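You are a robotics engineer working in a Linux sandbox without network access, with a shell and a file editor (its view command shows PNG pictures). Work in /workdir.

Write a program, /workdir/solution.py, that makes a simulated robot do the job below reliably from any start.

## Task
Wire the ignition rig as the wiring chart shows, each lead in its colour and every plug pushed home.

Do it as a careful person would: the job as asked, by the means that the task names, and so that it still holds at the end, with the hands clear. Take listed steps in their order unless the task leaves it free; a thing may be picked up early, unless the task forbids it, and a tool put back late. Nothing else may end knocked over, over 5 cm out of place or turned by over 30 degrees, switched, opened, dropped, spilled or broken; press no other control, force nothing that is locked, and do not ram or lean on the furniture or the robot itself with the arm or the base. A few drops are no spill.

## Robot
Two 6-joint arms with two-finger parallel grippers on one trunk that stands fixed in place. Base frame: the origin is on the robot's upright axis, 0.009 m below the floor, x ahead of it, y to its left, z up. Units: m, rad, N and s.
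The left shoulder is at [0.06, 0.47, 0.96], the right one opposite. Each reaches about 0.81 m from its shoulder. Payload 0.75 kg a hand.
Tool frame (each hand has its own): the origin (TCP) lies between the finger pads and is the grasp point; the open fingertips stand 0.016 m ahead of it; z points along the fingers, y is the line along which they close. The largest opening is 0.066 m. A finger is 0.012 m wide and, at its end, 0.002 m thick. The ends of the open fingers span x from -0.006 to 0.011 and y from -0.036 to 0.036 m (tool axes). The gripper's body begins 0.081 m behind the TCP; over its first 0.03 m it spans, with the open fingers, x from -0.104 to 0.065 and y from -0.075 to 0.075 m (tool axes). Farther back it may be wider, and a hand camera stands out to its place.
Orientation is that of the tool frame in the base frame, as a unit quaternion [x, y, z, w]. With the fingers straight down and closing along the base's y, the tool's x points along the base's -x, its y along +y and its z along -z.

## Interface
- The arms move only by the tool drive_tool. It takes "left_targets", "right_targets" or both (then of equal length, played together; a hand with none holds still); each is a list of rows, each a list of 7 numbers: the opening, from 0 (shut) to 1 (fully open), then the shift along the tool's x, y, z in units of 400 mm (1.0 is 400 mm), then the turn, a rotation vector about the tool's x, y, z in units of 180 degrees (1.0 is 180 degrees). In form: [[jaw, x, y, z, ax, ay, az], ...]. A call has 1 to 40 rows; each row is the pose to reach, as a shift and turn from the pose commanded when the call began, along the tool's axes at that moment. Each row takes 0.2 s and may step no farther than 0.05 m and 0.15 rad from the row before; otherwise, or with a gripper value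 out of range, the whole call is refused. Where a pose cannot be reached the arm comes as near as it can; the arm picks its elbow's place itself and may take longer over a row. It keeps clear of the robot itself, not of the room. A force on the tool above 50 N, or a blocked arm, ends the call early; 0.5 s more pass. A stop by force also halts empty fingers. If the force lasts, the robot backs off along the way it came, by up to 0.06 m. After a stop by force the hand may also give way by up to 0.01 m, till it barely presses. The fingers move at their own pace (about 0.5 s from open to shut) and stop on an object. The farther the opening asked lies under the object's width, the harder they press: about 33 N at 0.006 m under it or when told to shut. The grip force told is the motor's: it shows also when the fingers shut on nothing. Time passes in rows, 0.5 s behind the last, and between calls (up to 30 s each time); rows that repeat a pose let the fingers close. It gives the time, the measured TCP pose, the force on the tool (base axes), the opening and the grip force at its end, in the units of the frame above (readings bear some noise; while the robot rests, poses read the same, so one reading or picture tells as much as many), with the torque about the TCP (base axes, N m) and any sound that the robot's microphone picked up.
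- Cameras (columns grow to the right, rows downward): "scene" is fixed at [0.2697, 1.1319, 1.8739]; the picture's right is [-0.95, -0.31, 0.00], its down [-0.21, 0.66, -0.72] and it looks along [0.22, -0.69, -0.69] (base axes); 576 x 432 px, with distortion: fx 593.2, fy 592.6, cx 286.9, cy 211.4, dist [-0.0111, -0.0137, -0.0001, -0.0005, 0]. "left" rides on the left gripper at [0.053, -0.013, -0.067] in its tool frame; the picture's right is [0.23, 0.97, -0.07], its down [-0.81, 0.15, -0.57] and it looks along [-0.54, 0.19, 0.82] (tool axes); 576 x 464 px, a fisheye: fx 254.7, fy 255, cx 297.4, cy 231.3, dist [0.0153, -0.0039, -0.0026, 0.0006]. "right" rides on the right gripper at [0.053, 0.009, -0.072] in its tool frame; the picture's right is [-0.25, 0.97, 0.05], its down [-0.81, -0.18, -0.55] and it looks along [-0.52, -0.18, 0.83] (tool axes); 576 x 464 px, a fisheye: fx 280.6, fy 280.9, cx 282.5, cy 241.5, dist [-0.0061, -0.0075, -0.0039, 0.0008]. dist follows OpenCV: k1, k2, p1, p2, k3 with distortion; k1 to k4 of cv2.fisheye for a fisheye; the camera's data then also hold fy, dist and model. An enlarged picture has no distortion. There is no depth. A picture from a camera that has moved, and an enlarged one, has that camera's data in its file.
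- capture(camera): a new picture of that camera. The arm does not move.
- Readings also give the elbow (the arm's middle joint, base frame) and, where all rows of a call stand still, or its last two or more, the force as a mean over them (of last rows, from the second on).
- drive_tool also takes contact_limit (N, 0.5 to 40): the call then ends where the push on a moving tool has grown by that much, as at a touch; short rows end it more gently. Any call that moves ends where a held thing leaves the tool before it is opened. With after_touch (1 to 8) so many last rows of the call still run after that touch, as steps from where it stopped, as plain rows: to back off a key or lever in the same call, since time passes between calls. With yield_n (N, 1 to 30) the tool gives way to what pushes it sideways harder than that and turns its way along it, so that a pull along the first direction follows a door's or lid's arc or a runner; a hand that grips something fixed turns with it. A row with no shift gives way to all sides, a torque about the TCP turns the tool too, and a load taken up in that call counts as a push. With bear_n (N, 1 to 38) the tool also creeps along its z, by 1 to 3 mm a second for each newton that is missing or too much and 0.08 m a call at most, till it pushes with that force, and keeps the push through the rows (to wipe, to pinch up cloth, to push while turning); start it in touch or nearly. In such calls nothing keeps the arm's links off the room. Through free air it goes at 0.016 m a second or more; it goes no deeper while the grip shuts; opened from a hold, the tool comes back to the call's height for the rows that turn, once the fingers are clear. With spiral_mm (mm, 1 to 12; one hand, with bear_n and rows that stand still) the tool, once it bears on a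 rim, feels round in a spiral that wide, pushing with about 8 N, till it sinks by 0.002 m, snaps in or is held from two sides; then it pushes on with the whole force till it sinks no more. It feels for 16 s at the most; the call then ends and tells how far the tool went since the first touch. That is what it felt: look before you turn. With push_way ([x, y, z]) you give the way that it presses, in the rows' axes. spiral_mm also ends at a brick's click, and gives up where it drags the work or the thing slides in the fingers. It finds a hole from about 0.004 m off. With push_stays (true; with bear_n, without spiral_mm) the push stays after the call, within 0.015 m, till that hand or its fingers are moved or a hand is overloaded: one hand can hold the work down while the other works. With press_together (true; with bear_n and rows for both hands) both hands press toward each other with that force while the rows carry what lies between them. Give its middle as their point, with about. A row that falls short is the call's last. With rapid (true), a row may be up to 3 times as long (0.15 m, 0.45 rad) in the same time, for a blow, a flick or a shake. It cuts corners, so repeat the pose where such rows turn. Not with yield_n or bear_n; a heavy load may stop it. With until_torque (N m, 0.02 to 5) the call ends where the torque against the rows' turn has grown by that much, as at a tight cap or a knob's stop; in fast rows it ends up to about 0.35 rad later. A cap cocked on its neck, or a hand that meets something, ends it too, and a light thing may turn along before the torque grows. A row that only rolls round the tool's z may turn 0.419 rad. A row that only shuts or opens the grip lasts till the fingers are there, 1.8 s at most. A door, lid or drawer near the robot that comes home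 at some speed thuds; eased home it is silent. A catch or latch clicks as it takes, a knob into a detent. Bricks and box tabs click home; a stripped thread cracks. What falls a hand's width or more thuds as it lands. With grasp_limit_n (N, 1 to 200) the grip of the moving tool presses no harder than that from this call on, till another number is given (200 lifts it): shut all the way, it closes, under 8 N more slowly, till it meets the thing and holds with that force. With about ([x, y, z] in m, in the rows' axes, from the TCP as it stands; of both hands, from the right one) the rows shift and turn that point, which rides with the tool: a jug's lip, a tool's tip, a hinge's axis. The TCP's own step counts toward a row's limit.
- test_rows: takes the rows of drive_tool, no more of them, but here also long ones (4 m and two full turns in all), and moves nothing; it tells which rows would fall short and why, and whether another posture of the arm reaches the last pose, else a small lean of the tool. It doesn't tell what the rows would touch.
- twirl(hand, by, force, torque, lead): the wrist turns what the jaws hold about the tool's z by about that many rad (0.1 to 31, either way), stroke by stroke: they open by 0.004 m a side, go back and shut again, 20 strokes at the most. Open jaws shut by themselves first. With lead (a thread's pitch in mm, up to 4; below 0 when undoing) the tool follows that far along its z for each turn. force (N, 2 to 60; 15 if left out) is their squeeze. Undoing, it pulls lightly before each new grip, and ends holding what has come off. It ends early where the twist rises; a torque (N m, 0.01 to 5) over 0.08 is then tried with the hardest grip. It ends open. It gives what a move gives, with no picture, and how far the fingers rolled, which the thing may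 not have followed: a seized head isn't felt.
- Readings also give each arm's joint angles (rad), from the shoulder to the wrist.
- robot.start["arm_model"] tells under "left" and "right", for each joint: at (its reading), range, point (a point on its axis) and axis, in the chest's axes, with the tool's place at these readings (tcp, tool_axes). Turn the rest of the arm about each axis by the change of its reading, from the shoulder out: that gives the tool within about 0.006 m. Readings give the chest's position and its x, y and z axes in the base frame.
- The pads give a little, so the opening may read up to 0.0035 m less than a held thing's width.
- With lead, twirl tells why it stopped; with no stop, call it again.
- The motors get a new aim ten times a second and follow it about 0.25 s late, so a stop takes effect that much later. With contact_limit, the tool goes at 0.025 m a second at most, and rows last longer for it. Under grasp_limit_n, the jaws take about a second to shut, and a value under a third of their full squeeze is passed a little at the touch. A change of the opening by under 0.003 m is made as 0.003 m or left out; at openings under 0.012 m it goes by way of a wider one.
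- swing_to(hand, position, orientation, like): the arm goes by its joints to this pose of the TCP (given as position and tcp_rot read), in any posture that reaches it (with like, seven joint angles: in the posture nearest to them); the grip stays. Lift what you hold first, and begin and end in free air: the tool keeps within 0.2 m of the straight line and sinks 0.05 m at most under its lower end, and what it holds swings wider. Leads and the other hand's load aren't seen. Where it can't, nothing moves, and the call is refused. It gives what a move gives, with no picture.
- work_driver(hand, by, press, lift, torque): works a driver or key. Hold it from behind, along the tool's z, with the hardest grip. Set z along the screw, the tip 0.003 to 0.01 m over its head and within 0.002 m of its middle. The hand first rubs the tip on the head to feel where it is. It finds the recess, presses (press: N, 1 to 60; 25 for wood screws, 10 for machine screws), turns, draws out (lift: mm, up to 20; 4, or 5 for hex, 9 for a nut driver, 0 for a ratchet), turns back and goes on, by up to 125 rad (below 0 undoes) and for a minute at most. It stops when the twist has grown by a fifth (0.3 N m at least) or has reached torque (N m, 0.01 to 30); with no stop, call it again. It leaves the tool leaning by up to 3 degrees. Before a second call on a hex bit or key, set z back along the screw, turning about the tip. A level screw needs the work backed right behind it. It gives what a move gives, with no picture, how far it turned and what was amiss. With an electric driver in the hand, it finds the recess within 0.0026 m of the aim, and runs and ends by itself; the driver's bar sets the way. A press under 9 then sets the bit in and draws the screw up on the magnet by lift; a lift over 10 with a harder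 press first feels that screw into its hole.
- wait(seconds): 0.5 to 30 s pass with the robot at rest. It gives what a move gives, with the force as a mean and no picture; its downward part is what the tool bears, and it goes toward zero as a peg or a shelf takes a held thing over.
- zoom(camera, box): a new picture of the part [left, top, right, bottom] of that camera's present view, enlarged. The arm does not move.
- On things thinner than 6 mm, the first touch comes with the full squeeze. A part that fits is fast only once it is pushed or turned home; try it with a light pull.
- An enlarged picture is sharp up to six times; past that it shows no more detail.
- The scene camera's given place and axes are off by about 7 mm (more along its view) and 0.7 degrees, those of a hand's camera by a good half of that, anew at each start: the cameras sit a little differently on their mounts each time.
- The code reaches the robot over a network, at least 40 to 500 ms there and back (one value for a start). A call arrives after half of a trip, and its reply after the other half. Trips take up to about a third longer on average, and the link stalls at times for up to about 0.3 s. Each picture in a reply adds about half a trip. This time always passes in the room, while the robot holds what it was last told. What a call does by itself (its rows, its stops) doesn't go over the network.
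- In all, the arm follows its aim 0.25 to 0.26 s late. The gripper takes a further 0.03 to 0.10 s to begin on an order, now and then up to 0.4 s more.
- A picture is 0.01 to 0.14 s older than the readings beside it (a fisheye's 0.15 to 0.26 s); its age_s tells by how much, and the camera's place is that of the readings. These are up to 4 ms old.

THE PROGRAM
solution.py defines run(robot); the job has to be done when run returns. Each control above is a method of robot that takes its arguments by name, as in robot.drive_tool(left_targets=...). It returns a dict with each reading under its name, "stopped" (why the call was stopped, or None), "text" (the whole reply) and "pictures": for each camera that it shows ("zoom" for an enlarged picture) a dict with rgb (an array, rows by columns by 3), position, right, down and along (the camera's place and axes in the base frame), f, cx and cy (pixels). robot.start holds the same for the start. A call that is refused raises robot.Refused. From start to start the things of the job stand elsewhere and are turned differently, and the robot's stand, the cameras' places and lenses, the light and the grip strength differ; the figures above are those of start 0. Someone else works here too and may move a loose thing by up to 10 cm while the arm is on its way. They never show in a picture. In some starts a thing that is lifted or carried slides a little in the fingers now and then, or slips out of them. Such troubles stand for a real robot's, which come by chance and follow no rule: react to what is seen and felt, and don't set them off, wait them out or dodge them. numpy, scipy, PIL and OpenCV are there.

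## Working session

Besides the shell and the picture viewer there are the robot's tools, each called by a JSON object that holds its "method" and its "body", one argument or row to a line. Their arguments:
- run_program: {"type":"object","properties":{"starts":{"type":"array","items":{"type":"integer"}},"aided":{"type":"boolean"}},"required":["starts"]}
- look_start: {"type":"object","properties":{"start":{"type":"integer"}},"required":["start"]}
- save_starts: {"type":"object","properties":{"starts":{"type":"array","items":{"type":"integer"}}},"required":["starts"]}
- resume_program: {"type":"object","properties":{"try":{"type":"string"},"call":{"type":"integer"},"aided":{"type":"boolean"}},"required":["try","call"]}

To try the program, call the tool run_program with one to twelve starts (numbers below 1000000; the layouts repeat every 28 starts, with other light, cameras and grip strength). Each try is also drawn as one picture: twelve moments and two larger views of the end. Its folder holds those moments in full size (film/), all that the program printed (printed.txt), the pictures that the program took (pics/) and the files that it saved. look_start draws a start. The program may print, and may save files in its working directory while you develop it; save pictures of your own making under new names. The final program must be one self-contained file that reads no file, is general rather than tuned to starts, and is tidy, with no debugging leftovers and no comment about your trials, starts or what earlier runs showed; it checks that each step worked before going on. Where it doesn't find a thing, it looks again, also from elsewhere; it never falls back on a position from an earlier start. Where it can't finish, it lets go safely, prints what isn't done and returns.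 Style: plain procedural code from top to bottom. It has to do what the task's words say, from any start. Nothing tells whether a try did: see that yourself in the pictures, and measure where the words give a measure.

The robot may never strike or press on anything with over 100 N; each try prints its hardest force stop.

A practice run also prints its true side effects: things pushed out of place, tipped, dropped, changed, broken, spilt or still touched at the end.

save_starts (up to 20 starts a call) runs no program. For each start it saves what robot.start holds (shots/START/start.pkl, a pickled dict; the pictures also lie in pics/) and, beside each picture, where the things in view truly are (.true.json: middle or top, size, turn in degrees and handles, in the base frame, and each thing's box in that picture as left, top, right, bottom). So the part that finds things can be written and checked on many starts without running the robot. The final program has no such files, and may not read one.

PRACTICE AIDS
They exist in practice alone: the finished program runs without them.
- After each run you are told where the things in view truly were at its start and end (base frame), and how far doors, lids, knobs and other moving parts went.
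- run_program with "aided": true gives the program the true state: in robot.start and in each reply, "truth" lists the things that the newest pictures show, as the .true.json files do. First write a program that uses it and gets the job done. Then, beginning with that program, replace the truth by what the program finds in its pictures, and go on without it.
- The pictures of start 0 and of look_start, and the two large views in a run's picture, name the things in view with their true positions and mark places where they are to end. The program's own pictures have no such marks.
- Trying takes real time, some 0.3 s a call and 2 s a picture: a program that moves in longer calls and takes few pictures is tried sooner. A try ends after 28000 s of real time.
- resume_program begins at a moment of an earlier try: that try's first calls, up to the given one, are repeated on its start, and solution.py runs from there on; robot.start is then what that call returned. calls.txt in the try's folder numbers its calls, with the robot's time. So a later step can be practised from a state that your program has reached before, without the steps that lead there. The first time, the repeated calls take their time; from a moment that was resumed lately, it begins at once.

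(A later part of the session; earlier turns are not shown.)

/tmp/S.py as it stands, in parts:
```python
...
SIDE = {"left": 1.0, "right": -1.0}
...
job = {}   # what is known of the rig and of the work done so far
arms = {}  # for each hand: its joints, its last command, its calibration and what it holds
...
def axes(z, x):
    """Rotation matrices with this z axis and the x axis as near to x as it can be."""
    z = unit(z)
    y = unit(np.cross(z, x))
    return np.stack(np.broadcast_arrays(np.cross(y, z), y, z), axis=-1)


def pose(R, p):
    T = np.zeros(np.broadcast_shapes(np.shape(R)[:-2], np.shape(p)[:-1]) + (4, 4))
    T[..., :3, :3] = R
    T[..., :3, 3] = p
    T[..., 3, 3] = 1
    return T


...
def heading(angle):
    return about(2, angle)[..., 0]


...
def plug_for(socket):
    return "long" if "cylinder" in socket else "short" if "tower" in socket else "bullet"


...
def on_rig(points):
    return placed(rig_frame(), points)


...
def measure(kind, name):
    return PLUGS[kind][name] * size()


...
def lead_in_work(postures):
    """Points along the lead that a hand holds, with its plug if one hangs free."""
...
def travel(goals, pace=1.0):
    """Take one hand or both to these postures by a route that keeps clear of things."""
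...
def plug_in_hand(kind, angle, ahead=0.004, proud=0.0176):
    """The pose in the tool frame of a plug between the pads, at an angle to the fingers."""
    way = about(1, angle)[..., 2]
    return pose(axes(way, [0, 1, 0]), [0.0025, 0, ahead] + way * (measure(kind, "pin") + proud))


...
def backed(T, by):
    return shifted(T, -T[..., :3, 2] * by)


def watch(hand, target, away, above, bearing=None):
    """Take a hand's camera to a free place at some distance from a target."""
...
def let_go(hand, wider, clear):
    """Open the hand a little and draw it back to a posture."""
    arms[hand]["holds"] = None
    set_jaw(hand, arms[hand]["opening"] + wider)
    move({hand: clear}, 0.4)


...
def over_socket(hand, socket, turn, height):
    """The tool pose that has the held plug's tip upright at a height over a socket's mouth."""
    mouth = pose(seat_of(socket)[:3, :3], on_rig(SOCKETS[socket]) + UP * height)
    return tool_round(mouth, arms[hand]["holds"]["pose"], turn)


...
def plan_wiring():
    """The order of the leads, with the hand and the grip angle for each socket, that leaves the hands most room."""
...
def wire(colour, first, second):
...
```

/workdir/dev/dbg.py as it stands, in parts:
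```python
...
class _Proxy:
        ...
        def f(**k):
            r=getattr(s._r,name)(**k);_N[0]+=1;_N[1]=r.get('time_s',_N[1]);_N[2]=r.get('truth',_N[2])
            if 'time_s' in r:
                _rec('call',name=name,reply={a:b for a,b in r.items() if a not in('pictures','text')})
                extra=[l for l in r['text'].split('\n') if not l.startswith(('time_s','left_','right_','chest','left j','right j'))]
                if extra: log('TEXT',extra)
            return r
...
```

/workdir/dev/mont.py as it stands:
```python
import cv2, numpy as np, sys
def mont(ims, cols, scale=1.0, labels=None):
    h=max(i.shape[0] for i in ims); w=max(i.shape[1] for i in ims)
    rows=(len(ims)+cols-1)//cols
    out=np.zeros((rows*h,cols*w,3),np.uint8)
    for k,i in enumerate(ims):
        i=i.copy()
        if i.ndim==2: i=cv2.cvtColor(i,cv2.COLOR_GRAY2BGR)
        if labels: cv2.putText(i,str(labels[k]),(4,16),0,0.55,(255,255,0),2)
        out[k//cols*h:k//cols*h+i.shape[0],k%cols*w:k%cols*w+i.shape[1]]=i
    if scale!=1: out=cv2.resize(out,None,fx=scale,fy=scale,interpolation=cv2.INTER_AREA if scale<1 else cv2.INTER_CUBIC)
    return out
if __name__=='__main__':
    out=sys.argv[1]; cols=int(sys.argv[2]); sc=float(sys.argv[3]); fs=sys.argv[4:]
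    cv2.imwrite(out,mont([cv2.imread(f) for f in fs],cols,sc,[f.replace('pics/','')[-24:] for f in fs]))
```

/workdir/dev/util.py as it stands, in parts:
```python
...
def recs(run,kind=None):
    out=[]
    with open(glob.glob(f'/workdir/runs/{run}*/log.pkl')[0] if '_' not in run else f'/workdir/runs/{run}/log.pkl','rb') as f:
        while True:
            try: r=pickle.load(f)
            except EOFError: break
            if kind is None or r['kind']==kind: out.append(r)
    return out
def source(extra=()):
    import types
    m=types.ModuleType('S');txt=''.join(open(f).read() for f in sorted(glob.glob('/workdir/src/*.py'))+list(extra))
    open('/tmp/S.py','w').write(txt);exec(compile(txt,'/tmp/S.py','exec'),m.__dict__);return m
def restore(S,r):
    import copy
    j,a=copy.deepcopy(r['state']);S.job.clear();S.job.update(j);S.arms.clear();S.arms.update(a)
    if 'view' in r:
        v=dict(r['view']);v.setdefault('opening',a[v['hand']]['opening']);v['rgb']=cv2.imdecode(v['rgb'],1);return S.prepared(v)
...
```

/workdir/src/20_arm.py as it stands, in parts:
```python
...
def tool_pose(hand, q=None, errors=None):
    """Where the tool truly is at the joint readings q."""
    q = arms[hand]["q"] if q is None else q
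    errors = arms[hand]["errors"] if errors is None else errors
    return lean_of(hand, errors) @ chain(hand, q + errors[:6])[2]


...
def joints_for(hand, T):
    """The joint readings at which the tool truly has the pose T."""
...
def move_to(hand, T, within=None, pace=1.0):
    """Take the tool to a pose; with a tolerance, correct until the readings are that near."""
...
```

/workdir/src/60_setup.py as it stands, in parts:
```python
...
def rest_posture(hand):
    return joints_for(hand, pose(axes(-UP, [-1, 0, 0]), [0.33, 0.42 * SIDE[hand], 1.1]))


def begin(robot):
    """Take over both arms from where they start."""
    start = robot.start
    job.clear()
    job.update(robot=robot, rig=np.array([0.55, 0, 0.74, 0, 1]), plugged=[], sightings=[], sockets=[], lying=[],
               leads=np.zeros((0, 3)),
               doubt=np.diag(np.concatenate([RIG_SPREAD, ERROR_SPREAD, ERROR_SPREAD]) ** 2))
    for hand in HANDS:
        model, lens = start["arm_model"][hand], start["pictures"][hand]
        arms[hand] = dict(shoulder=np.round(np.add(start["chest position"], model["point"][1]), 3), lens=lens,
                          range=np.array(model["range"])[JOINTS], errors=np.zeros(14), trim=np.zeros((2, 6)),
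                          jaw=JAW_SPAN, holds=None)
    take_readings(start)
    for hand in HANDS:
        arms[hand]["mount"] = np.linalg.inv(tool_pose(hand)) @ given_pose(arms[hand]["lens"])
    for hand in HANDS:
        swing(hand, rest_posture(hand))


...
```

```bash
cd /workdir && cat src/80_plugging* src/85_plan* src/90_main* dev/dbg.py dev/build.sh dev/util.py
```

```text
# ---------------------------------------------------------------- plugging in

STIFFNESS = np.array([100, 240, 235, 50, 100, 20])  # of the joints, N m / rad
ROOM_TO_PLUG = np.array([0.008, 0.002, -0.001, 0.002, 0.008])  # that the hand needs at each stage


def over_socket(hand, socket, turn, height):
    """The tool pose that has the held plug's tip upright at a height over a socket's mouth."""
    mouth = pose(seat_of(socket)[:3, :3], on_rig(SOCKETS[socket]) + UP * height)
    return tool_round(mouth, arms[hand]["holds"]["pose"], turn)


def ways_in(hand, socket, partner):
    """For each turn about a socket the postures before it, over it, at home and drawn back, and their merit."""
    over = over_socket(hand, socket, TURNS, 0.008)
    home = over_socket(hand, socket, TURNS, -measure(plug_for(socket), "pin"))
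    poses = np.stack([shifted(backed(over, 0.04), UP * 0.02), over, home, backed(home, 0.03), backed(home, 0.07)], axis=1)
    q, merit = merits(hand, poses, ROOM_TO_PLUG)
    merit += 100 * np.minimum(unwound(hand, q[:, 2], unit(on_rig(SOCKETS[partner]) - on_rig(SOCKETS[socket]))) - 0.025, 0)
    return q, merit + 60 * np.minimum(room_from_leads(hand, q[:, 1:]).min(axis=1), 0.025)


def with_twist(merit):
    """A turn is only as good as those next to it, since the plug is twisted as it goes in."""
    return np.minimum.reduce([np.roll(merit, k, axis=-1) for k in (-1, 0, 1)])


def bring_one(hand, socket, partner):
    q, merit = ways_in(hand, socket, partner)
    choice = best_of(with_twist(merit) + 200 * np.minimum(room_for_both({hand: q[:, 0]}) - 0.008, 0), "reach the " + socket)
    travel({hand: q[choice, 0]}, 0.6)
    return TURNS[choice]


def bring_both(hand, socket, partner):
    """Bring a hand before its socket, and the other to wait where the lead is slack."""
    other = OTHER[hand]
    q, merit = ways_in(hand, socket, partner)
    merit = with_twist(merit)
    reach = 0.62 * LEADS[job["colour"]][0] * size()
    waiting = np.array([pose(axes(-UP * np.cos(lean) - heading(turn + aside) * np.sin(lean), heading(turn + aside)),
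                             on_rig(SOCKETS[socket]) + UP * 0.04 + reach * (heading(turn) * np.cos(rise) + UP * np.sin(rise)))
                        for turn in TURNS[::2] for rise in (0.1, 0.4, 0.7) for aside in (-1, 0, 1) for lean in (0.4, 0.8)])
    other_q, other_merit = merits(other, waiting[:, None], 0.015)
    other_merit -= 10 * length((waiting[:, :3, 3] - on_rig(SOCKETS[partner])) * [1, 1, 0])
    other_q, other_merit = other_q[np.isfinite(other_merit)], other_merit[np.isfinite(other_merit)]
    choices = np.argsort(-merit)[:6]
    rooms = np.array([np.minimum(room_for_both({hand: q[k, [0, 2, 4]], other: other_q}, [other]).min(axis=1), 0.035)
                      for k in choices])
    total = np.where(rooms > 0.008, merit[choices, None] + 0.5 * other_merit + 100 * rooms, -np.inf)
    k, j = np.unravel_index(best_of(total, "bring a lead to the rig"), total.shape)
    travel({hand: q[choices[k], 0], other: other_q[j, 0]}, 0.7)
    return TURNS[choices[k]]


def mouth_by_sight(hand, socket):
    """Where a socket's mouth is by the hand's own readings, as its camera sees the rig now."""
    mouth = on_rig(SOCKETS[socket])
    view = look(hand, mouth, 0.7)
    assumed = view["pose"]
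    marks = locate(view)
    return placed(assumed @ np.linalg.inv(view["pose"]), mouth), marks


def steer(hand, socket, turn, mouth, height, pace=0.3):
    move_to(hand, shifted(over_socket(hand, socket, turn, height), mouth - on_rig(SOCKETS[socket])), pace=pace)
    return held_pose(hand)[:3, 3] - mouth


def bear(hand, socket, turn, mouth, force, twists=0):
    """Press the held plug straight down (or pull it up) with about this force, twisting it to and fro.

    Gives where its tip then is from the mouth.
    """
    arm = arms[hand]
    tip = held_pose(hand)[:3, 3]
    turns = turn + 0.1 * np.sin(np.arange(8 * twists + 1) * np.pi / 4)
    T = shifted(over_socket(hand, socket, turns, tip[2] - mouth[2]), mouth - on_rig(SOCKETS[socket]))
    q, way = joints_for(hand, T[0]), joints_for(hand, shifted(T, -UP * 0.002 * np.sign(force)))
    load = np.concatenate([-UP, np.cross(tip - tool_pose(hand)[:3, 3], -UP)]) * force
    arm["going"] = np.clip((way[0] - q) / 0.0008, -1, 1)
    sag, friction = sag_and_friction(hand, q)
    way += sag + arm["trim"][0] + friction * arm["going"] + joint_effects(hand, q).T @ load / STIFFNESS
    send({hand: [arm["command"] + (way[0] - arm["command"]) * share for share in (0.35, 0.7)] + [*way, way[-1]]})
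    return held_pose(hand)[:3, 3] - mouth


def find_hole(hand, socket, turn):
    """Set the pin's tip into the socket's mouth; gives where the mouth is by the hand's readings."""
    mouth = on_rig(SOCKETS[socket])
    for attempt in range(8):
        steer(hand, socket, turn, mouth, 0.008)
        check_hold(hand)
        mouth, _ = mouth_by_sight(hand, socket)
        mouth = mouth + heading(attempt * 2.4) * 0.0015 * (attempt > 1)
        for height in (0.005, 0.0035, 0.0025, 0.002, 0.0015, 0.0012, 0.001):
            if length(steer(hand, socket, turn, mouth, height)[:2]) < 0.0007 and height < 0.004:
                break
        tip = steer(hand, socket, turn, mouth, -0.003)
        if tip[2] > -0.0018:
            tip = bear(hand, socket, turn, mouth, 1.5)
        if tip[2] < -0.0018 and length(tip[:2]) < 0.003:
            return mouth + tip * [1, 1, 0]
    raise Trouble("the hole of the %s was not found" % socket)


def grip_anew(hand, socket, turn, mouth):
    """Take a fresh hold of a plug that stands in its socket."""
    holds = arms[hand]["holds"]
    height = bear(hand, socket, turn, mouth, 0)[2]
    set_jaw(hand, arms[hand]["opening"] + 0.009)
    holds["pose"] = plug_in_hand(holds["kind"], np.arccos(holds["pose"][2, 2]))
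    for _ in range(2):
        steer(hand, socket, turn, mouth, height)
    close_on(hand, holds["kind"], held_pose(hand))


def push_home(hand, socket, turn, mouth):
    """Push and twist a plug in until it snaps home, or is seen to be all the way in and goes no deeper."""
    pin = measure(plug_for(socket), "pin")
    force, depth = 7, 0
    for _ in range(24):
        tip = bear(hand, socket, turn, mouth, force, 2 * (depth > 0.006 and force < 21))
        snapped = "snap" in job["heard"]
        check_hold(hand)
        before, depth = depth, mouth[2] - held_pose(hand)[2, 3]
        if depth > pin - 0.002 and snapped or depth > pin and force > 24:
            bear(hand, socket, turn, mouth, 16)
            bear(hand, socket, turn, mouth, 0)
            return
        if depth > 0.006:
            mouth = mouth + (held_pose(hand)[:3, 3] - mouth) * [0.7, 0.7, 0]
            if placed(np.linalg.inv(arms[hand]["holds"]["pose"]), [0.011, 0, 0.016])[2] > -pin - 0.0005:
                grip_anew(hand, socket, turn, mouth)
        if depth - before < 0.0012 or force < 11:
            if force > 30:
                break
            force += 2 if force < 21 else 4
    bear(hand, socket, turn, mouth, 0)
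    raise Trouble("the plug does not go home in the " + socket)


def plug_in(hand, socket, turn):
    mouth = find_hole(hand, socket, turn)
    push_home(hand, socket, turn, mouth)
    job["plugged"].append(socket)
    let_go(hand, 0.009, joints_for(hand, backed(tool_pose(hand), 0.07)))
    look(hand, on_rig(SOCKETS[socket]), 0.5)
    travel({hand: rest_posture(hand)})


# ---------------------------------------------------------------- planning

WIRING = [("red", "cylinder 1", "far left tower"), ("red", "cylinder 2", "near left tower"),
          ("red", "cylinder 3", "far right tower"), ("red", "cylinder 4", "near right tower"),
          ("blue", "coil tower", "centre tower"), ("green", "points", "coil minus"), ("yellow", "feed", "coil plus")]
GRIP_ANGLES = np.radians([38, 46, 55, 65, 76])  # between the fingers and the pin


def ways_past_others(hand, socket, partner):
    """The merit of each grip angle and turn at a socket of the bare rig, and what each lead in place takes from it."""
    kind = plug_for(socket)
    bare, losses = np.zeros((len(GRIP_ANGLES), len(TURNS))), np.zeros((len(WIRING), len(GRIP_ANGLES), len(TURNS)))
    as_it_is = dict(arms[hand])
    for k, angle in enumerate(GRIP_ANGLES):
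        arms[hand].update(jaw=0, opening=2 * measure(kind, "radius") + 0.004,
                          holds=dict(kind=kind, pose=plug_in_hand(kind, angle)))
        q, merit = ways_in(hand, socket, partner)
        bare[k] = merit - 15 * (angle - GRIP_ANGLES[1]) ** 2
        able = np.isfinite(merit)
        middles, radii = balls(hand, q[able])
        for n, (colour, *sockets) in enumerate(WIRING):
            if socket not in sockets and able.any():
                room = ((room_at(middles, sockets) - radii).min(axis=-1) - ROOM_TO_PLUG).min(axis=1)
                from_lead = apart(middles, radii, arch(colour, sockets), 0.004).min(axis=1)
                losses[n, k, able] = (np.where(room > 0, 400 * np.maximum(0.005 - room, 0), np.inf)
                                      + 100 * np.maximum(0.025 - from_lead, 0))
    arms[hand] = as_it_is
    return bare, losses


def plan_wiring():
    """The order of the leads, with the hand and the grip angle for each socket, that leaves the hands most room."""
    ways = {(hand, socket): ways_past_others(hand, socket, partner) for hand in HANDS
            for _, a, b in WIRING for socket, partner in ((a, b), (b, a))}
    plans = {frozenset(): (0, [])}
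    for _ in WIRING:
        longer = {}
        for done, (cost, steps) in plans.items():
            for n in set(range(len(WIRING))) - done:
                colour, *sockets = WIRING[n]
                ends = [[], []]
                for k, socket in enumerate(sockets):
                    for hand in HANDS:
                        bare, losses = ways[hand, socket]
                        merit = with_twist(bare - losses[list(done)].sum(axis=0)).max(axis=1)
                        ends[k].append((np.exp(1.5 - max(merit.max(), -9) / 2), (hand, socket, GRIP_ANGLES[merit.argmax()])))
                for second_cost, second in ends[0]:
                    for first_cost, first in ends[1]:
                        thin = plug_for(first[1]) == "bullet"
                        total = (cost + first_cost + second_cost - 0.2 * thin * len(done)
                                 + (first[0] == second[0]) * (0.7 if colour == "red" else 10))
                        if total < longer.get(done | {n}, [np.inf])[0]:
                            longer[done | {n}] = (total, steps + [(colour, first, second)])
        plans = longer
    return plans.popitem()[1][1]


# ---------------------------------------------------------------- the job

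BESIDE_RIG = [(-0.08, 0.33), (-0.24, 0.33), (-0.29, 0.06), (0.03, 0.33), (-0.14, 0.48), (-0.29, -0.1), (-0.3, 0.45)]


def find_plug():
    """Look round the rig for a plug of the lead in work that a hand can take: gives hand, plug and plugs near it."""
    colour = job["colour"]
    first = {"red": 0, "blue": 2}.get(colour, 1)
    places = [(hand, grip_point(plug)) for hand, plug in job["lying"]
              if plug["colour"] == colour and plug["kind"] == job["holds"][hand]["kind"]]
    places += [(hand, on_rig([x, y * SIDE[hand], 0])) for x, y in [BESIDE_RIG[first]] + BESIDE_RIG for hand in HANDS]
    for hand, target in places:
        kind = job["holds"][hand]["kind"]
        travel({OTHER[hand]: rest_posture(OTHER[hand])})
        set_jaw(hand, JAW_SPAN)
        watch(hand, target, 0.05, 0.33)
        plugs = plugs_on_bench(look(hand, target, 0.7), PLUGS)
        set_jaw(hand, 2 * measure(kind, "radius") + 0.014)
        rated = [(grasp_merits(hand, plug, plugs)[1].max(), plug) for plug in plugs
                 if plug["colour"] == colour and plug["kind"] == kind]
        merit, plug = max(rated, key=lambda item: item[0], default=(-np.inf, None))
        job["lying"] = ([(hand, other) for other in plugs if other is not plug]
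                        + [item for item in job["lying"] if length(grip_point(item[1]) - target) > 0.2])
        if np.isfinite(merit):
            return hand, plug, plugs
    raise Trouble("no %s lead was found" % colour)


def next_step(first, second):
    """Do what comes next for a lead, by what the hands hold and what is plugged in."""
    hand, socket, angle = second if first[1] in job["plugged"] else first
    other, kind = OTHER[hand], plug_for(second[1])
    job["holds"] = {hand: dict(kind=plug_for(socket), pose=plug_in_hand(plug_for(socket), angle)),
                    other: dict(kind=kind, pose=plug_in_hand(kind, second[2]) if other == second[0] else by_the_pin(kind))}
    if socket == second[1]:
        if holders() == [other]:
            hand_over(hand)
            travel({other: rest_posture(other)})
        else:
            plug_in(hand, socket, bring_one(hand, socket, first[1]))
    elif not holders():
        pick_up(*find_plug())
        hold_up(holders()[0])
    elif len(holders()) == 1:
        take_hanging(OTHER[holders()[0]])
    elif all(map(sits_well, HANDS)):
        plug_in(hand, socket, bring_both(hand, socket, second[1]))
    else:
        let_hang(min(HANDS, key=sits_well))


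def wire(colour, first, second):
    job.update(colour=colour, sockets=[first[1], second[1]])
    for _ in range(12):
        if second[1] in job["plugged"]:
            break
        next_step(first, second)
    job["leads"] = np.vstack([job["leads"], arch(colour, job["sockets"])])


def run(robot):
    begin(robot)
    find_rig()
    for hand in HANDS:
        calibrate_arm(hand)
    for step in plan_wiring():
        wire(*step)

# ---- practice-only logging
import pickle as _pk, time as _tm, traceback as _tb
np.set_printoptions(precision=4,suppress=True,linewidth=200)
_T0=_tm.time();_N=[0,0.0,None]
def log(*a):
    with open('log.txt','a') as f: print('[%d %.0fs r%.0f]'%(_N[0],_N[1],_tm.time()-_T0),*a,file=f)
def _rec(kind,**k):
    with open('log.pkl','ab') as f: _pk.dump(dict(kind=kind,n=_N[0],t=_N[1],**k),f)
class _Proxy:
    def __init__(s,r): s._r=r;s.start=r.start;s.Refused=r.Refused
    def __getattr__(s,name):
        def f(**k):
            r=getattr(s._r,name)(**k);_N[0]+=1;_N[1]=r.get('time_s',_N[1]);_N[2]=r.get('truth',_N[2])
            if 'time_s' in r:
                _rec('call',name=name,reply={a:b for a,b in r.items() if a not in('pictures','text')})
                extra=[l for l in r['text'].split('\n') if not l.startswith(('time_s','left_','right_','chest','left j','right j'))]
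                if extra: log('TEXT',extra)
            return r
        return f
def _state():
    import copy
    return copy.deepcopy(({k:v for k,v in job.items() if k not in('robot','sightings')},{h:{k:(v if k!='lens' else {a:(b if a!='rgb' else np.zeros(b.shape[:2]+(0,))) for a,b in v.items()}) for k,v in arms[h].items()} for h in arms}))
_look=look
def look(hand,target,spread):
    import sys
    v=_look(hand,target,spread);fr=sys._getframe(1);who=[]
    while fr and fr.f_code.co_name!='run':
        if not fr.f_code.co_name.startswith('_'): who.append(fr.f_code.co_name)
        fr=fr.f_back
    v['n']=_N[0]
    _rec('view',who=who,target=target,spread=spread,state=_state(),truth=_N[2],view={k:(x if k!='rgb' else cv2.imencode('.png',x)[1]) for k,x in v.items() if k in('rgb','f','centre','pose','hand','q','n','opening')})
    return v
_send=send
def send(commands,**o):
    r=_send(commands,**o);_rec('send',arms={h:{k:np.copy(arms[h][k]) for k in('q','command','going','trim','force','opening')} for h in commands});return r
_run=run
def run(robot):
    try: _run(_Proxy(robot))
    except Exception: log("\n".join(l for l in _tb.format_exc().split("\n") if not l.startswith("    ") and ", in _w" not in l))
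    finally: log('END real %.0f cpu %.0f'%(_tm.time()-_T0,_tm.process_time()));_rec('end',state=_state(),truth=_N[2])
def mark(name): _rec('mark',name=name,state=_state(),truth=_N[2]);log('MARK',name)
def resume_from(robot,run,name):
    with open('/workdir/runs/%s/log.pkl'%run,'rb') as f:
        while True:
            r=_pk.load(f)
            if r['kind']=='mark' and (r['name']==name or r['n']==name): break
    j,a=r['state'];job.clear();job.update(j,robot=robot,sightings=[]);arms.clear();arms.update(a);_N[0]=r['n'];_N[1]=r['t']
def _trace(name,after=None,before=None):
    f=globals().get(name)
    if f is None: return
    def _w(*a,**k):
        if before: before(*a,**k)
        r=f(*a,**k)
        if after: after(r,*a,**k)
        return r
    globals()[name]=_w
def _mm(v): return ' '.join('%.1f'%x for x in np.ravel(v)*1000)
def _f(v): return ' '.join('%.1f'%x for x in np.ravel(v))
for _n in('find_lead','pick_up','hold_up','take_hanging','let_hang','bring_both','plug_in','push_home','hand_over','wire','lay_down','pull_out','check_all'):
    _trace(_n,before=lambda *a,_n=_n,**k:mark(_n+' '+' '.join(x for x in a if isinstance(x,str))))
def _held(r,h):
    H=arms[h]['holds']['pose'];log(' hold',h,'fit %.2f'%r,_mm(H[:3,3]),'phi %.1f'%np.degrees(np.arctan2(H[0,2],H[2,2])),'open',_mm(arms[h]['opening']))
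_trace('check_hold',_held)
_trace('steer',lambda r,h,s,t,m,z,*a,**k:log('  steer',_mm(z),'->',_mm(r),'F',_f(arms[h]['force'])))
_trace('bear',lambda r,h,s,t,m,z,*a,**k:log('  bear',z,'->',_mm(r),'F',_f(arms[h]['force']),'tilt',_f(np.degrees(held_pose(h)[:2,2]))))
_trace('mouth_by_sight',lambda r,h,s:log('  mouth',_mm(r[0]-on_rig(SOCKETS[s])),len(r[1]),s in r[1]))
_trace('see_hanging',lambda r,h:log('  hangs off',job['colour'],_mm(job['hangs off']),'tail',lead_ends({})[0]))
_trace('plan_wiring',lambda r:log('PLAN',' | '.join('%s %s:%s %.0f, %s:%s %.0f'%(c,a[0][0],a[1],np.degrees(a[2]),b[0][0],b[1],np.degrees(b[2])) for c,a,b in r)))
_trace('at_rest',lambda r,*a:log('  rest',r['pose'][:3,3],r['pose'][:3,2].round(2)))
_trace('plugs_on_bench',lambda r,*a:log('  seen',[(p['colour'],p['kind'],round(float(p['fit']),2)) for p in r]))
#!/bin/bash
cd /workdir
if [ -z "$1" ]; then cat src/*.py > solution.py; else cat src/*.py "$@" > solution.py; fi
python3 -m py_compile solution.py
import sys,pickle,cv2,numpy as np,glob
sys.path.insert(0,'/workdir/dev')
from mont import mont
def load(run):
    st,L=pickle.load(open(f'/workdir/runs/{run}/log.pkl','rb'))
    for r in L:
        for p in r['pictures'].values(): p['rgb']=cv2.imdecode(p['rgb'],1)
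    return st,L
def save(name,im): cv2.imwrite(f'/workdir/v/{name}.png',im[...,::-1] if im.ndim==3 else im)
def recs(run,kind=None):
    out=[]
    with open(glob.glob(f'/workdir/runs/{run}*/log.pkl')[0] if '_' not in run else f'/workdir/runs/{run}/log.pkl','rb') as f:
        while True:
            try: r=pickle.load(f)
            except EOFError: break
            if kind is None or r['kind']==kind: out.append(r)
    return out
def source(extra=()):
    import types
    m=types.ModuleType('S');txt=''.join(open(f).read() for f in sorted(glob.glob('/workdir/src/*.py'))+list(extra))
    open('/tmp/S.py','w').write(txt);exec(compile(txt,'/tmp/S.py','exec'),m.__dict__);return m
def restore(S,r):
    import copy
    j,a=copy.deepcopy(r['state']);S.job.clear();S.job.update(j);S.arms.clear();S.arms.update(a)
    if 'view' in r:
        v=dict(r['view']);v.setdefault('opening',a[v['hand']]['opening']);v['rgb']=cv2.imdecode(v['rgb'],1);return S.prepared(v)
np.set_printoptions(precision=4,suppress=True,linewidth=200)
def draw(S,v,plugs,gain=1.2):
    im=np.clip(v['rgb']*gain,0,255).astype(np.uint8)
    for p in plugs:
        _,uv,_=S.plug_outline(v,p['kind'],p['pose'],.0012)
        for u in uv: cv2.circle(im,tuple(np.rint(u*8).astype(int)),6,(0,255,255),-1,cv2.LINE_AA,3)
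        if len(uv): cv2.putText(im,'%s %s %.2f'%(p.get('colour',''),p['kind'][0],p['fit']),tuple((uv.mean(0)+[10,-10]).astype(int)),0,.5,(255,255,255),1,cv2.LINE_AA)
    return im
```

```bash
cd /workdir && sed -i "s/for _n in('find_lead',/for _n in('find_plug',/" dev/dbg.py && cat dev/t1.py | head -30 && cat > dev/t5.py <<'EOF'
# offline smoke test of planning-only functions with stubbed motion
from util import *
import time
S=source()
r=[r for r in recs('019_start18','mark')]
print([(x['name'],x['n']) for x in r])
r=[x for x in recs('010_start18','mark') if x['name']=='cal'][0]
restore(S,r)
for h in S.HANDS: S.arms[h].update(trim=np.zeros((2,6)),holds=None)
S.job.update(plugged=[],sockets=[],lying=[],leads=np.zeros((0,3)))
S.job['hangs off']=np.zeros(3)
def move(goals,pace=1):
    for h,q in goals.items():
        S.arms[h]['q']=np.array(q); print('   move',h,S.tool_pose(h)[:3,3],np.round(q,2))
S.move=move
def set_jaw(h,o,**k): S.arms[h]['jaw']=o; S.arms[h]['opening']=max(o,0.016)
S.set_jaw=set_jaw
S.check_hold=lambda h:1
S.wait=lambda s:None
def take(hand,plug,before):
    S.travel({hand:before}); held=S.job['holds'][hand]['pose']
    grasp=S.pose(S.axes(plug["pose"][:3, 2], S.tool_pose(hand, before)[:3, 1]), plug["pose"][:3, 3]) @ np.linalg.inv(held)
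    S.move_to(hand,grasp); set_jaw(hand,0); S.arms[hand]['holds']=dict(S.job['holds'][hand])
S.take=take
def see_hanging(hand):
    near=S.lead_in_work({})[-2]; out=np.arctan2(*(near - S.arms[hand]["shoulder"])[1::-1])
    S.watch(hand, near, 0.28, .1, S.heading(out + .3 * S.SIDE[hand]))
    return dict(kind=S.job['holds'][hand]['kind'],pose=S.pose(S.axes([.2,0,-1],[0,1,0]),near-S.UP*.03),hangs=True)
S.see_hanging=see_hanging
def find_plug(): return ('left',None,None)
S.find_plug=find_plug
def pick_up(h,a,b):
    kind=S.job['holds'][h]['kind']
    S.travel({h:S.joints_for(h,S.pose(S.axes(-S.UP,[-1,0,0]),S.on_rig([-.15,.33*S.SIDE[h],.07])))})
    set_jaw(h,0);S.arms[h]['holds']=dict(kind=kind,pose=S.plug_in_hand(kind,1.57,.008,.012))
S.pick_up=pick_up
def plug_in(h,s,turn):
    S.move_to(h,S.over_socket(h,s,turn,-S.measure(S.plug_for(s),'pin')));S.job['plugged'].append(s)
    S.let_go(h,.009,S.joints_for(h,S.backed(S.tool_pose(h),.07)));S.travel({h:S.rest_posture(h)})
S.plug_in=plug_in
for n in ('pick_up','hold_up','take_hanging','let_hang','bring_both','bring_one','plug_in','hand_over','wire'):
    def w(*a,f=getattr(S,n),n=n):
        print(n,[x for x in a if isinstance(x,str)]);t=time.time();r=f(*a);print(' ',n,'took %.1f'%(time.time()-t));return r
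    setattr(S,n,w)
plan=S.plan_wiring()
print(plan)
for step in plan: S.wire(*step)
EOF
cd dev && python3 t5.py 2>&1 | grep -v '^   move' | tail -80
```

```text
from util import *
import time
S=source()
r=[r for r in recs('010','mark')][0];restore(S,r);S.job.update(sockets=[],plugged=[],leads=np.zeros((0,3)))
for h in S.HANDS: S.arms[h]['errors']*=0;S.arms[h]['holds']=None
R=pickle.load(open('rigs.pkl','rb'))
for s in (0,57,31,9,16,12,18,26):
    S.job['rig']=np.array(R[s]);t=time.time();r=S.plan_wiring()
    print(s,'%.1f'%(time.time()-t),' | '.join('%s:%s %.0f, %s:%s %.0f'%(a[0][0],a[1],np.degrees(a[2]),b[0][0],b[1],np.degrees(b[2])) for c,a,b in r))
  pick_up took 0.0
hold_up ['left']
  hold_up took 0.2
take_hanging ['right']
  take_hanging took 0.0
let_hang ['left']
  let_hang took 0.3
take_hanging ['left']
  take_hanging took 0.0
bring_both ['left', 'near right tower', 'cylinder 4']
  bring_both took 0.3
plug_in ['left', 'near right tower']
  plug_in took 0.0
bring_one ['right', 'cylinder 4', 'near right tower']
  bring_one took 0.4
plug_in ['right', 'cylinder 4']
  plug_in took 0.0
  wire took 1.2
wire ['yellow']
pick_up ['left']
  pick_up took 0.0
hold_up ['left']
  hold_up took 0.2
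take_hanging ['right']
  take_hanging took 0.0
let_hang ['left']
  let_hang took 1.0
take_hanging ['left']
  take_hanging took 0.2
bring_both ['right', 'coil plus', 'feed']
  bring_both took 1.0
plug_in ['right', 'coil plus']
  plug_in took 0.0
bring_one ['left', 'feed', 'coil plus']
  bring_one took 1.3
plug_in ['left', 'feed']
  plug_in took 0.0
  wire took 3.7
wire ['red']
pick_up ['left']
  pick_up took 0.0
hold_up ['left']
  hold_up took 0.3
take_hanging ['right']
  take_hanging took 0.1
let_hang ['left']
  let_hang took 0.2
take_hanging ['left']
  take_hanging took 0.0
bring_both ['left', 'near left tower', 'cylinder 2']
  bring_both took 0.6
plug_in ['left', 'near left tower']
  plug_in took 0.0
hand_over ['left']
  hand_over took 3.6
bring_one ['left', 'cylinder 2', 'near left tower']
  bring_one took 3.7
plug_in ['left', 'cylinder 2']
  plug_in took 0.9
  wire took 9.5
wire ['green']
pick_up ['left']
  pick_up took 0.0
hold_up ['left']
  hold_up took 0.3
take_hanging ['right']
  take_hanging took 0.0
let_hang ['left']
  let_hang took 1.1
take_hanging ['left']
  take_hanging took 0.3
bring_both ['left', 'coil minus', 'points']
  bring_both took 0.2
plug_in ['left', 'coil minus']
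  plug_in took 0.0
bring_one ['right', 'points', 'coil minus']
  bring_one took 1.6
plug_in ['right', 'points']
  plug_in took 0.0
  wire took 3.5
```

```bash
cd /workdir && python3 - <<'EOF'
import re
s=open('src/60_setup.py').read()
s=s.replace("""               leads=np.zeros((0, 3)),
               doubt=""","""               leads=np.zeros((0, 3)), doubt=""")
open('src/60_setup.py','w').write(s)
EOF
dev/build.sh dev/dbg.py
```

```text
(no output)
```

{"method": "run_program", "body": {
  "starts": [18,7,0]
}}

```text
start 18: the program ran to its end; ended at 179 s after 77 calls; force stops 0; side effects: ig lead1 b is still touched; ig lead1 is still touched; picture: runs/020_start18/film.png
truly, at the start (base frame, m): red plug lead middle [0.541, 0.46, 0.749]; short black plug middle [0.516, 0.36, 0.753], turned 158.0 degrees; long black plug middle [0.555, 0.342, 0.756], turned 50.0 degrees; red plug lead middle [0.36, 0.4, 0.749]; short black plug middle [0.421, 0.31, 0.753], turned 80.0 degrees; long black plug middle [0.462, 0.345, 0.756], turned 171.0 degrees; red plug lead middle [0.457, -0.375, 0.749]; short black plug middle [0.454, -0.262, 0.753], turned 107.0 degrees; long black plug middle [0.518, -0.278, 0.756], turned 146.0 degrees; red plug lead middle [0.652, -0.311, 0.749]; short black plug middle [0.58, -0.23, 0.753], turned 90.0 degrees; long black plug middle [0.623, -0.199, 0.756], turned 168.0 degrees; blue coil lead middle [0.324, 0.037, 0.749]; short black plug middle [0.249, 0.154, 0.753], turned 50.0 degrees; short black plug middle [0.344, -0.105, 0.753], turned 169.0 degrees; yellow wire middle [0.229, 0.378, 0.748]
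truly, at the end (base frame, m): red plug lead middle [0.302, 0.075, 1.126]; short black plug middle [0.37, 0.058, 0.984], turned -40.0 degrees; long black plug middle [0.356, 0.189, 1.216], turned 147.0 degrees; red plug lead middle [0.36, 0.4, 0.749]; short black plug middle [0.421, 0.31, 0.753], turned 80.0 degrees; long black plug middle [0.462, 0.345, 0.756], turned 171.0 degrees; red plug lead middle [0.457, -0.375, 0.749]; short black plug middle [0.454, -0.262, 0.753], turned 107.0 degrees; long black plug middle [0.518, -0.278, 0.756], turned 146.0 degrees; red plug lead middle [0.652, -0.311, 0.749]; short black plug middle [0.58, -0.23, 0.753], turned 90.0 degrees; long black plug middle [0.623, -0.199, 0.756], turned 168.0 degrees; blue coil lead middle [0.324, 0.037, 0.749]; short black plug middle [0.249, 0.154, 0.753], turned 50.0 degrees; short black plug middle [0.344, -0.105, 0.753], turned 169.0 degrees; yellow wire middle [0.229, 0.378, 0.748]

start 7: the program ran to its end; ended at 213 s after 84 calls; force stops 0; side effects: ig lead2 a is still touched; ig lead2 b is still touched; ig lead2 is still touched; picture: runs/020_start7/film.png
truly, at the start (base frame, m): red plug lead middle [0.646, 0.286, 0.744]; short black plug middle [0.613, 0.185, 0.747], turned 79.0 degrees; long black plug middle [0.663, 0.173, 0.75], turned 70.0 degrees; red plug lead middle [0.634, 0.277, 0.75]; short black plug middle [0.534, 0.241, 0.748], turned -144.0 degrees; long black plug middle [0.558, 0.19, 0.75], turned -143.0 degrees; red plug lead middle [0.327, -0.391, 0.745]; short black plug middle [0.334, -0.279, 0.747], turned 172.0 degrees; long black plug middle [0.4, -0.305, 0.75], turned 155.0 degrees; red plug lead middle [0.601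, -0.443, 0.744]; short black plug middle [0.495, -0.415, 0.747], turned -176.0 degrees; long black plug middle [0.535, -0.344, 0.75], turned 72.0 degrees; blue coil lead middle [0.314, -0.064, 0.744]; short black plug middle [0.351, 0.069, 0.747], turned 179.0 degrees; short black plug middle [0.278, -0.195, 0.747], turned -19.0 degrees; yellow wire middle [0.399, 0.297, 0.742]
truly, at the end (base frame, m): red plug lead middle [0.646, 0.286, 0.744]; short black plug middle [0.613, 0.185, 0.747], turned 86.0 degrees; long black plug middle [0.663, 0.173, 0.75], turned 69.0 degrees; red plug lead middle [0.316, -0.143, 1.119]; short black plug middle [0.307, -0.123, 0.979], turned 75.0 degrees; long black plug middle [0.338, -0.271, 1.111], turned -161.0 degrees; red plug lead middle [0.327, -0.391, 0.745]; short black plug middle [0.334, -0.279, 0.747], turned 172.0 degrees; long black plug middle [0.4, -0.305, 0.75], turned 155.0 degrees; red plug lead middle [0.601, -0.443, 0.744]; short black plug middle [0.495, -0.415, 0.747], turned -176.0 degrees; long black plug middle [0.535, -0.344, 0.75], turned 72.0 degrees; blue coil lead middle [0.314, -0.064, 0.744]; short black plug middle [0.351, 0.069, 0.747], turned 179.0 degrees; short black plug middle [0.278, -0.195, 0.747], turned -19.0 degrees; yellow wire middle [0.399, 0.297, 0.742]

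start 0: the program ran to its end; ended at 971 s after 538 calls; force stops 0; side effects: ig king lead a is still touched; picture: runs/020_start0/film.png
truly, at the start (base frame, m): red plug lead middle [0.648, 0.386, 0.756]; short black plug middle [0.639, 0.282, 0.758], turned 172.0 degrees; long black plug middle [0.675, 0.275, 0.76], turned -175.0 degrees; red plug lead middle [0.596, 0.404, 0.756]; short black plug middle [0.524, 0.323, 0.757], turned 134.0 degrees; long black plug middle [0.569, 0.294, 0.76], turned -117.0 degrees; red plug lead middle [0.375, -0.354, 0.754]; short black plug middle [0.343, -0.236, 0.757], turned 157.0 degrees; long black plug middle [0.472, -0.271, 0.76], turned -25.0 degrees; red plug lead middle [0.541, -0.416, 0.754]; short black plug middle [0.519, -0.311, 0.757], turned 63.0 degrees; long black plug middle [0.572, -0.306, 0.76], turned 130.0 degrees; blue coil lead middle [0.353, 0.093, 0.754]; short black plug middle [0.383, 0.215, 0.758], turned -79.0 degrees; short black plug middle [0.26, 0.003, 0.757], turned -53.0 degrees; yellow wire middle [0.471, 0.419, 0.753]
truly, at the end (base frame, m): red plug lead middle [0.615, 0.372, 0.754]; short black plug middle [0.631, 0.268, 0.757], turned 163.0 degrees; long black plug middle [0.669, 0.272, 0.76], turned 86.0 degrees; red plug lead middle [0.551, 0.038, 0.961]; short black plug middle [0.461, -0.02, 0.89], turned 126.0 degrees; long black plug middle [0.621, 0.099, 0.858], turned 67.0 degrees; red plug lead middle [0.375, -0.354, 0.754]; short black plug middle [0.343, -0.236, 0.757], turned 157.0 degrees; long black plug middle [0.472, -0.271, 0.76], turned -25.0 degrees; red plug lead middle [0.541, -0.416, 0.754]; short black plug middle [0.519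, -0.311, 0.757], turned 63.0 degrees; long black plug middle [0.572, -0.306, 0.76], turned 130.0 degrees; blue coil lead middle [0.317, -0.094, 1.037]; short black plug middle [0.324, -0.208, 1.081], turned 56.0 degrees; short black plug middle [0.34, -0.021, 0.928], turned 81.0 degrees; yellow wire middle [0.471, 0.419, 0.753]
```

```bash
cd /workdir; cat runs/020_start18/log.txt | cut -c1-260; cat runs/020_start7/log.txt| cut -c1-260; grep -v 'steer\|rest \|hold ' runs/020_start0/log.txt| cut -c1-220
```

```text
[40 97s r87] PLAN red r:near left tower 46, l:cylinder 2 46 | red r:far left tower 55, l:cylinder 1 46 | blue r:centre tower 46, l:coil tower 46 | red r:far right tower 46, r:cylinder 3 46 | red l:near right tower 46, r:cylinder 4 46 | yellow r:coil plus 55, l
[40 97s r87] MARK wire red
[40 97s r87] MARK find_plug 
[44 111s r98]   seen [('red', 'short', 0.93), ('red', 'long', 0.9), ('red', 'long', 0.85), ('green', 'bullet', 0.7)]
[45 114s r100] MARK pick_up left
[53 124s r110]  hold left fit 0.57 39.5 1.0 24.6 phi 69.0 open 20.8
[54 127s r114] MARK hold_up left
[56 143s r142] MARK take_hanging right
[60 154s r156]  hold left fit 0.63 39.6 0.3 24.4 phi 70.3 open 20.8
[64 159s r165]   rest [0.3831 0.0723 0.9775] [ 0.4   0.19 -0.9 ]
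[64 159s r165]   hangs off red 81.1 6.1 49.3 tail (array([0.3378, 0.1596, 1.2167]), array([-0.4778, -0.8748,  0.0806]))
[69 168s r176]   rest [0.3824 0.0711 0.9778] [ 0.4   0.19 -0.9 ]
[77 179s r200] Traceback (most recent call last):
  File "solution.py", line 1698, in run
  File "solution.py", line 1659, in run
  File "solution.py", line 1649, in wire
  File "solution.py", line 1637, in next_step
  File "solution.py", line 1327, in take_hanging
  File "solution.py", line 1294, in take
  File "solution.py", line 1278, in at_rest
<run_path>.Trouble: a plug is not seen at rest

[77 179s r200] END real 200 cpu 23
[43 118s r104] PLAN red l:near left tower 46, r:cylinder 2 46 | red r:far left tower 46, l:cylinder 1 46 | blue r:centre tower 46, l:coil tower 46 | red r:far right tower 46, r:cylinder 3 46 | red r:near right tower 46, r:cylinder 4 46 | yellow r:coil plus 46,
[43 118s r104] MARK wire red
[43 118s r104] MARK find_plug 
[47 135s r117]   seen [('red', 'long', 0.99), ('red', 'short', 0.97), ('yellow', 'bullet', 0.91), ('red', 'short', 0.87), ('red', 'long', 0.85), ('yellow', 'bullet', 0.78)]
[48 139s r119] MARK pick_up left
[56 148s r129]  hold left fit 0.54 26.7 -0.3 11.4 phi 88.1 open 14.5
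[57 150s r133] MARK hold_up left
[59 164s r158] MARK take_hanging right
[63 176s r174]  hold left fit 0.78 25.9 -0.0 13.3 phi 86.5 open 14.5
[67 181s r184]   rest [0.3549 0.1762 0.8988] [ 0.05  0.3  -0.95]
[67 181s r184]   hangs off red 4.2 45.3 -17.4 tail (array([0.4072, 0.1833, 1.2149]), array([-0.6078, -0.7177, -0.3398]))
[72 191s r197]   rest [0.3554 0.177  0.8987] [ 0.05  0.3  -0.95]
[78 198s r208]   rest [0.3555 0.1771 0.8981] [ 0.05  0.3  -0.95]
[81 201s r213]  hold right fit 0.62 30.6 -0.6 38.1 phi 41.0 open 19.1
[81 201s r213] MARK let_hang left
[84 213s r242] Traceback (most recent call last):
  File "solution.py", line 1698, in run
  File "solution.py", line 1659, in run
  File "solution.py", line 1649, in wire
  File "solution.py", line 1641, in next_step
  File "solution.py", line 1350, in let_hang
  File "solution.py", line 1033, in travel
  File "solution.py", line 299, in move
<run_path>.Trouble: the left arm fell short

[84 213s r242] END real 242 cpu 21
[39 102s r93] PLAN red r:near left tower 46, l:cylinder 2 46 | red r:far left tower 46, l:cylinder 1 46 | blue r:centre tower 46, l:coil tower 46 | red r:far right tower 46, r:cylinder 3 46 | red r:near right tower 38, r
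[39 102s r93] MARK wire red
[39 102s r93] MARK find_plug 
[43 118s r104]   seen [('red', 'long', 1.0), ('red', 'short', 0.97), ('yellow', 'bullet', 0.95), ('red', 'long', 0.95), ('red', 'short', 0.95), ('yellow', 'bullet', 0.89)]
[44 122s r106] MARK pick_up left
[53 133s r119] MARK hold_up left
[55 149s r148] MARK take_hanging right
[63 166s r172]   hangs off red 79.6 -25.5 28.7 tail (array([0.4097, 0.1876, 1.2231]), array([-0.6761, -0.7025, -0.2222]))
[88 196s r231] MARK let_hang left
[93 212s r269] MARK take_hanging left
[101 226s r293]   hangs off red 29.5 -40.3 3.1 tail (array([ 0.3108, -0.2382,  1.1548]), array([-0.2345,  0.9404,  0.2462]))
[113 245s r325] MARK let_hang right
[118 263s r363] MARK take_hanging right
[130 284s r398]   hangs off red 50.4 53.6 35.2 tail (array([0.377 , 0.2436, 1.1461]), array([-0.2518, -0.9051,  0.3427]))
[156 321s r475] MARK let_hang right
[160 331s r493] MARK take_hanging right
[168 345s r516]   hangs off red 54.0 55.6 31.6 tail (array([0.3723, 0.2432, 1.149 ]), array([-0.2557, -0.8993,  0.3547]))
[192 378s r581] MARK let_hang right
[196 387s r599] MARK take_hanging right
[204 401s r624]   hangs off red 52.9 55.6 31.4 tail (array([0.3727, 0.2443, 1.1473]), array([-0.2387, -0.9099,  0.3392]))
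[235 446s r721] MARK let_hang right
[239 456s r740] MARK take_hanging right
[251 478s r775]   hangs off red 53.5 56.6 29.7 tail (array([0.371 , 0.2447, 1.1467]), array([-0.218 , -0.9196,  0.3269]))
[278 516s r856] MARK wire red
[278 516s r856] MARK let_hang right
[282 526s r875] MARK take_hanging right
[294 547s r910]   hangs off red 50.6 54.7 34.1 tail (array([0.3707, 0.2442, 1.1478]), array([-0.2065, -0.9366,  0.2831]))
[320 584s r989] MARK let_hang right
[324 593s r1011] MARK take_hanging right
[332 607s r1036]   hangs off red 55.5 57.4 30.2 tail (array([0.3653, 0.2427, 1.1551]), array([-0.2161, -0.9276,  0.3047]))
[356 640s r1103] MARK let_hang right
[360 650s r1121] MARK take_hanging right
[368 664s r1144]   hangs off red 50.5 56.2 34.9 tail (array([0.3681, 0.2433, 1.1472]), array([-0.1845, -0.9499,  0.2523]))
[393 699s r1214] MARK let_hang right
[397 709s r1232] MARK take_hanging right
[409 731s r1264]   hangs off red 51.2 55.1 34.4 tail (array([0.3632, 0.2417, 1.1547]), array([-0.179 , -0.9538,  0.2413]))
[432 762s r1320] MARK bring_both right far left tower cylinder 1
[434 772s r1340] MARK plug_in right far left tower
[437 775s r1347]   mouth -0.3 0.4 -0.3 11 True
[443 783s r1359]   bear 1.5 -> -0.1 0.1 -3.2 F -5.5 -1.5 4.0 tilt -0.1 0.1
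[443 783s r1359] MARK push_home right far left tower
[444 784s r1361]   bear 7 -> 0.1 0.1 -5.3 F 2.9 2.3 10.1 tilt -0.2 0.1
[446 786s r1365]   bear 9 -> 0.2 0.6 -8.7 F -2.3 -0.6 10.9 tilt -0.1 0.2
[448 792s r1377]   bear 11 -> 0.3 0.1 -12.9 F 6.8 3.3 14.6 tilt -0.1 -0.1
[450 797s r1388] TEXT ['heard: snap']
[450 797s r1388]   bear 11 -> 0.1 0.1 -14.8 F 4.1 1.7 15.7 tilt 0.2 0.0
[452 799s r1391]   bear 16 -> -0.0 0.1 -14.8 F -1.9 -3.4 22.6 tilt 0.1 0.2
[453 801s r1393]   bear 0 -> -0.0 0.1 -14.8 F -5.3 -2.9 -2.7 tilt -0.1 0.0
[458 814s r1410] MARK plug_in left cylinder 1
[461 817s r1418]   mouth -0.4 -0.0 -0.1 9 True
[468 826s r1431] MARK push_home left cylinder 1
[469 828s r1434]   bear 7 -> 0.1 -0.1 -6.7 F 4.1 -4.2 7.3 tilt 0.2 0.1
[471 833s r1446]   bear 9 -> -0.9 0.7 -18.5 F -3.5 -1.3 6.0 tilt -0.3 0.3
[473 838s r1456]   bear 11 -> 0.4 0.0 -21.9 F -4.9 1.1 12.4 tilt 0.1 -0.0
[475 843s r1466]   bear 11 -> -0.2 -0.1 -25.5 F -3.5 0.9 12.6 tilt -0.0 -0.1
[477 849s r1477] TEXT ['heard: snap']
[477 849s r1477]   bear 11 -> -0.0 -0.1 -28.5 F -4.2 -0.7 14.2 tilt 0.0 -0.0
[479 851s r1481]   bear 16 -> -1.4 2.1 -29.1 F -8.4 4.5 22.6 tilt -0.2 0.0
[480 853s r1483]   bear 0 -> -1.8 2.1 -28.3 F -4.2 2.7 0.8 tilt -0.4 0.2
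[484 863s r1490] MARK wire blue
[484 863s r1490] MARK find_plug 
[487 868s r1495]   seen [('blue', 'short', 0.92), ('blue', 'short', 0.89)]
[488 871s r1497] MARK pick_up left
[497 885s r1510] MARK hold_up left
[500 901s r1537] MARK take_hanging right
[508 918s r1559]   hangs off blue -10.5 -6.1 -7.4 tail (array([0.3824, 0.1273, 1.1641]), array([-0.6285, -0.7016, -0.3358]))
[524 938s r1585] MARK let_hang left
[529 954s r1612] MARK take_hanging left
[538 970s r1635]   hangs off blue 51.1 27.3 6.8 tail (array([ 0.3222, -0.1832,  1.0897]), array([-0.2362,  0.9098,  0.3412]))
[538 970s r1635] Traceback (most recent call last):
  File "solution.py", line 1698, in run
  File "solution.py", line 1659, in run
  File "solution.py", line 1649, in wire
  File "solution.py", line 1637, in next_step
  File "solution.py", line 1327, in take_hanging
  File "solution.py", line 1058, in best_of
<run_path>.Trouble: there is no room to take the hanging plug

[538 970s r1635] END real 1635 cpu 116
```

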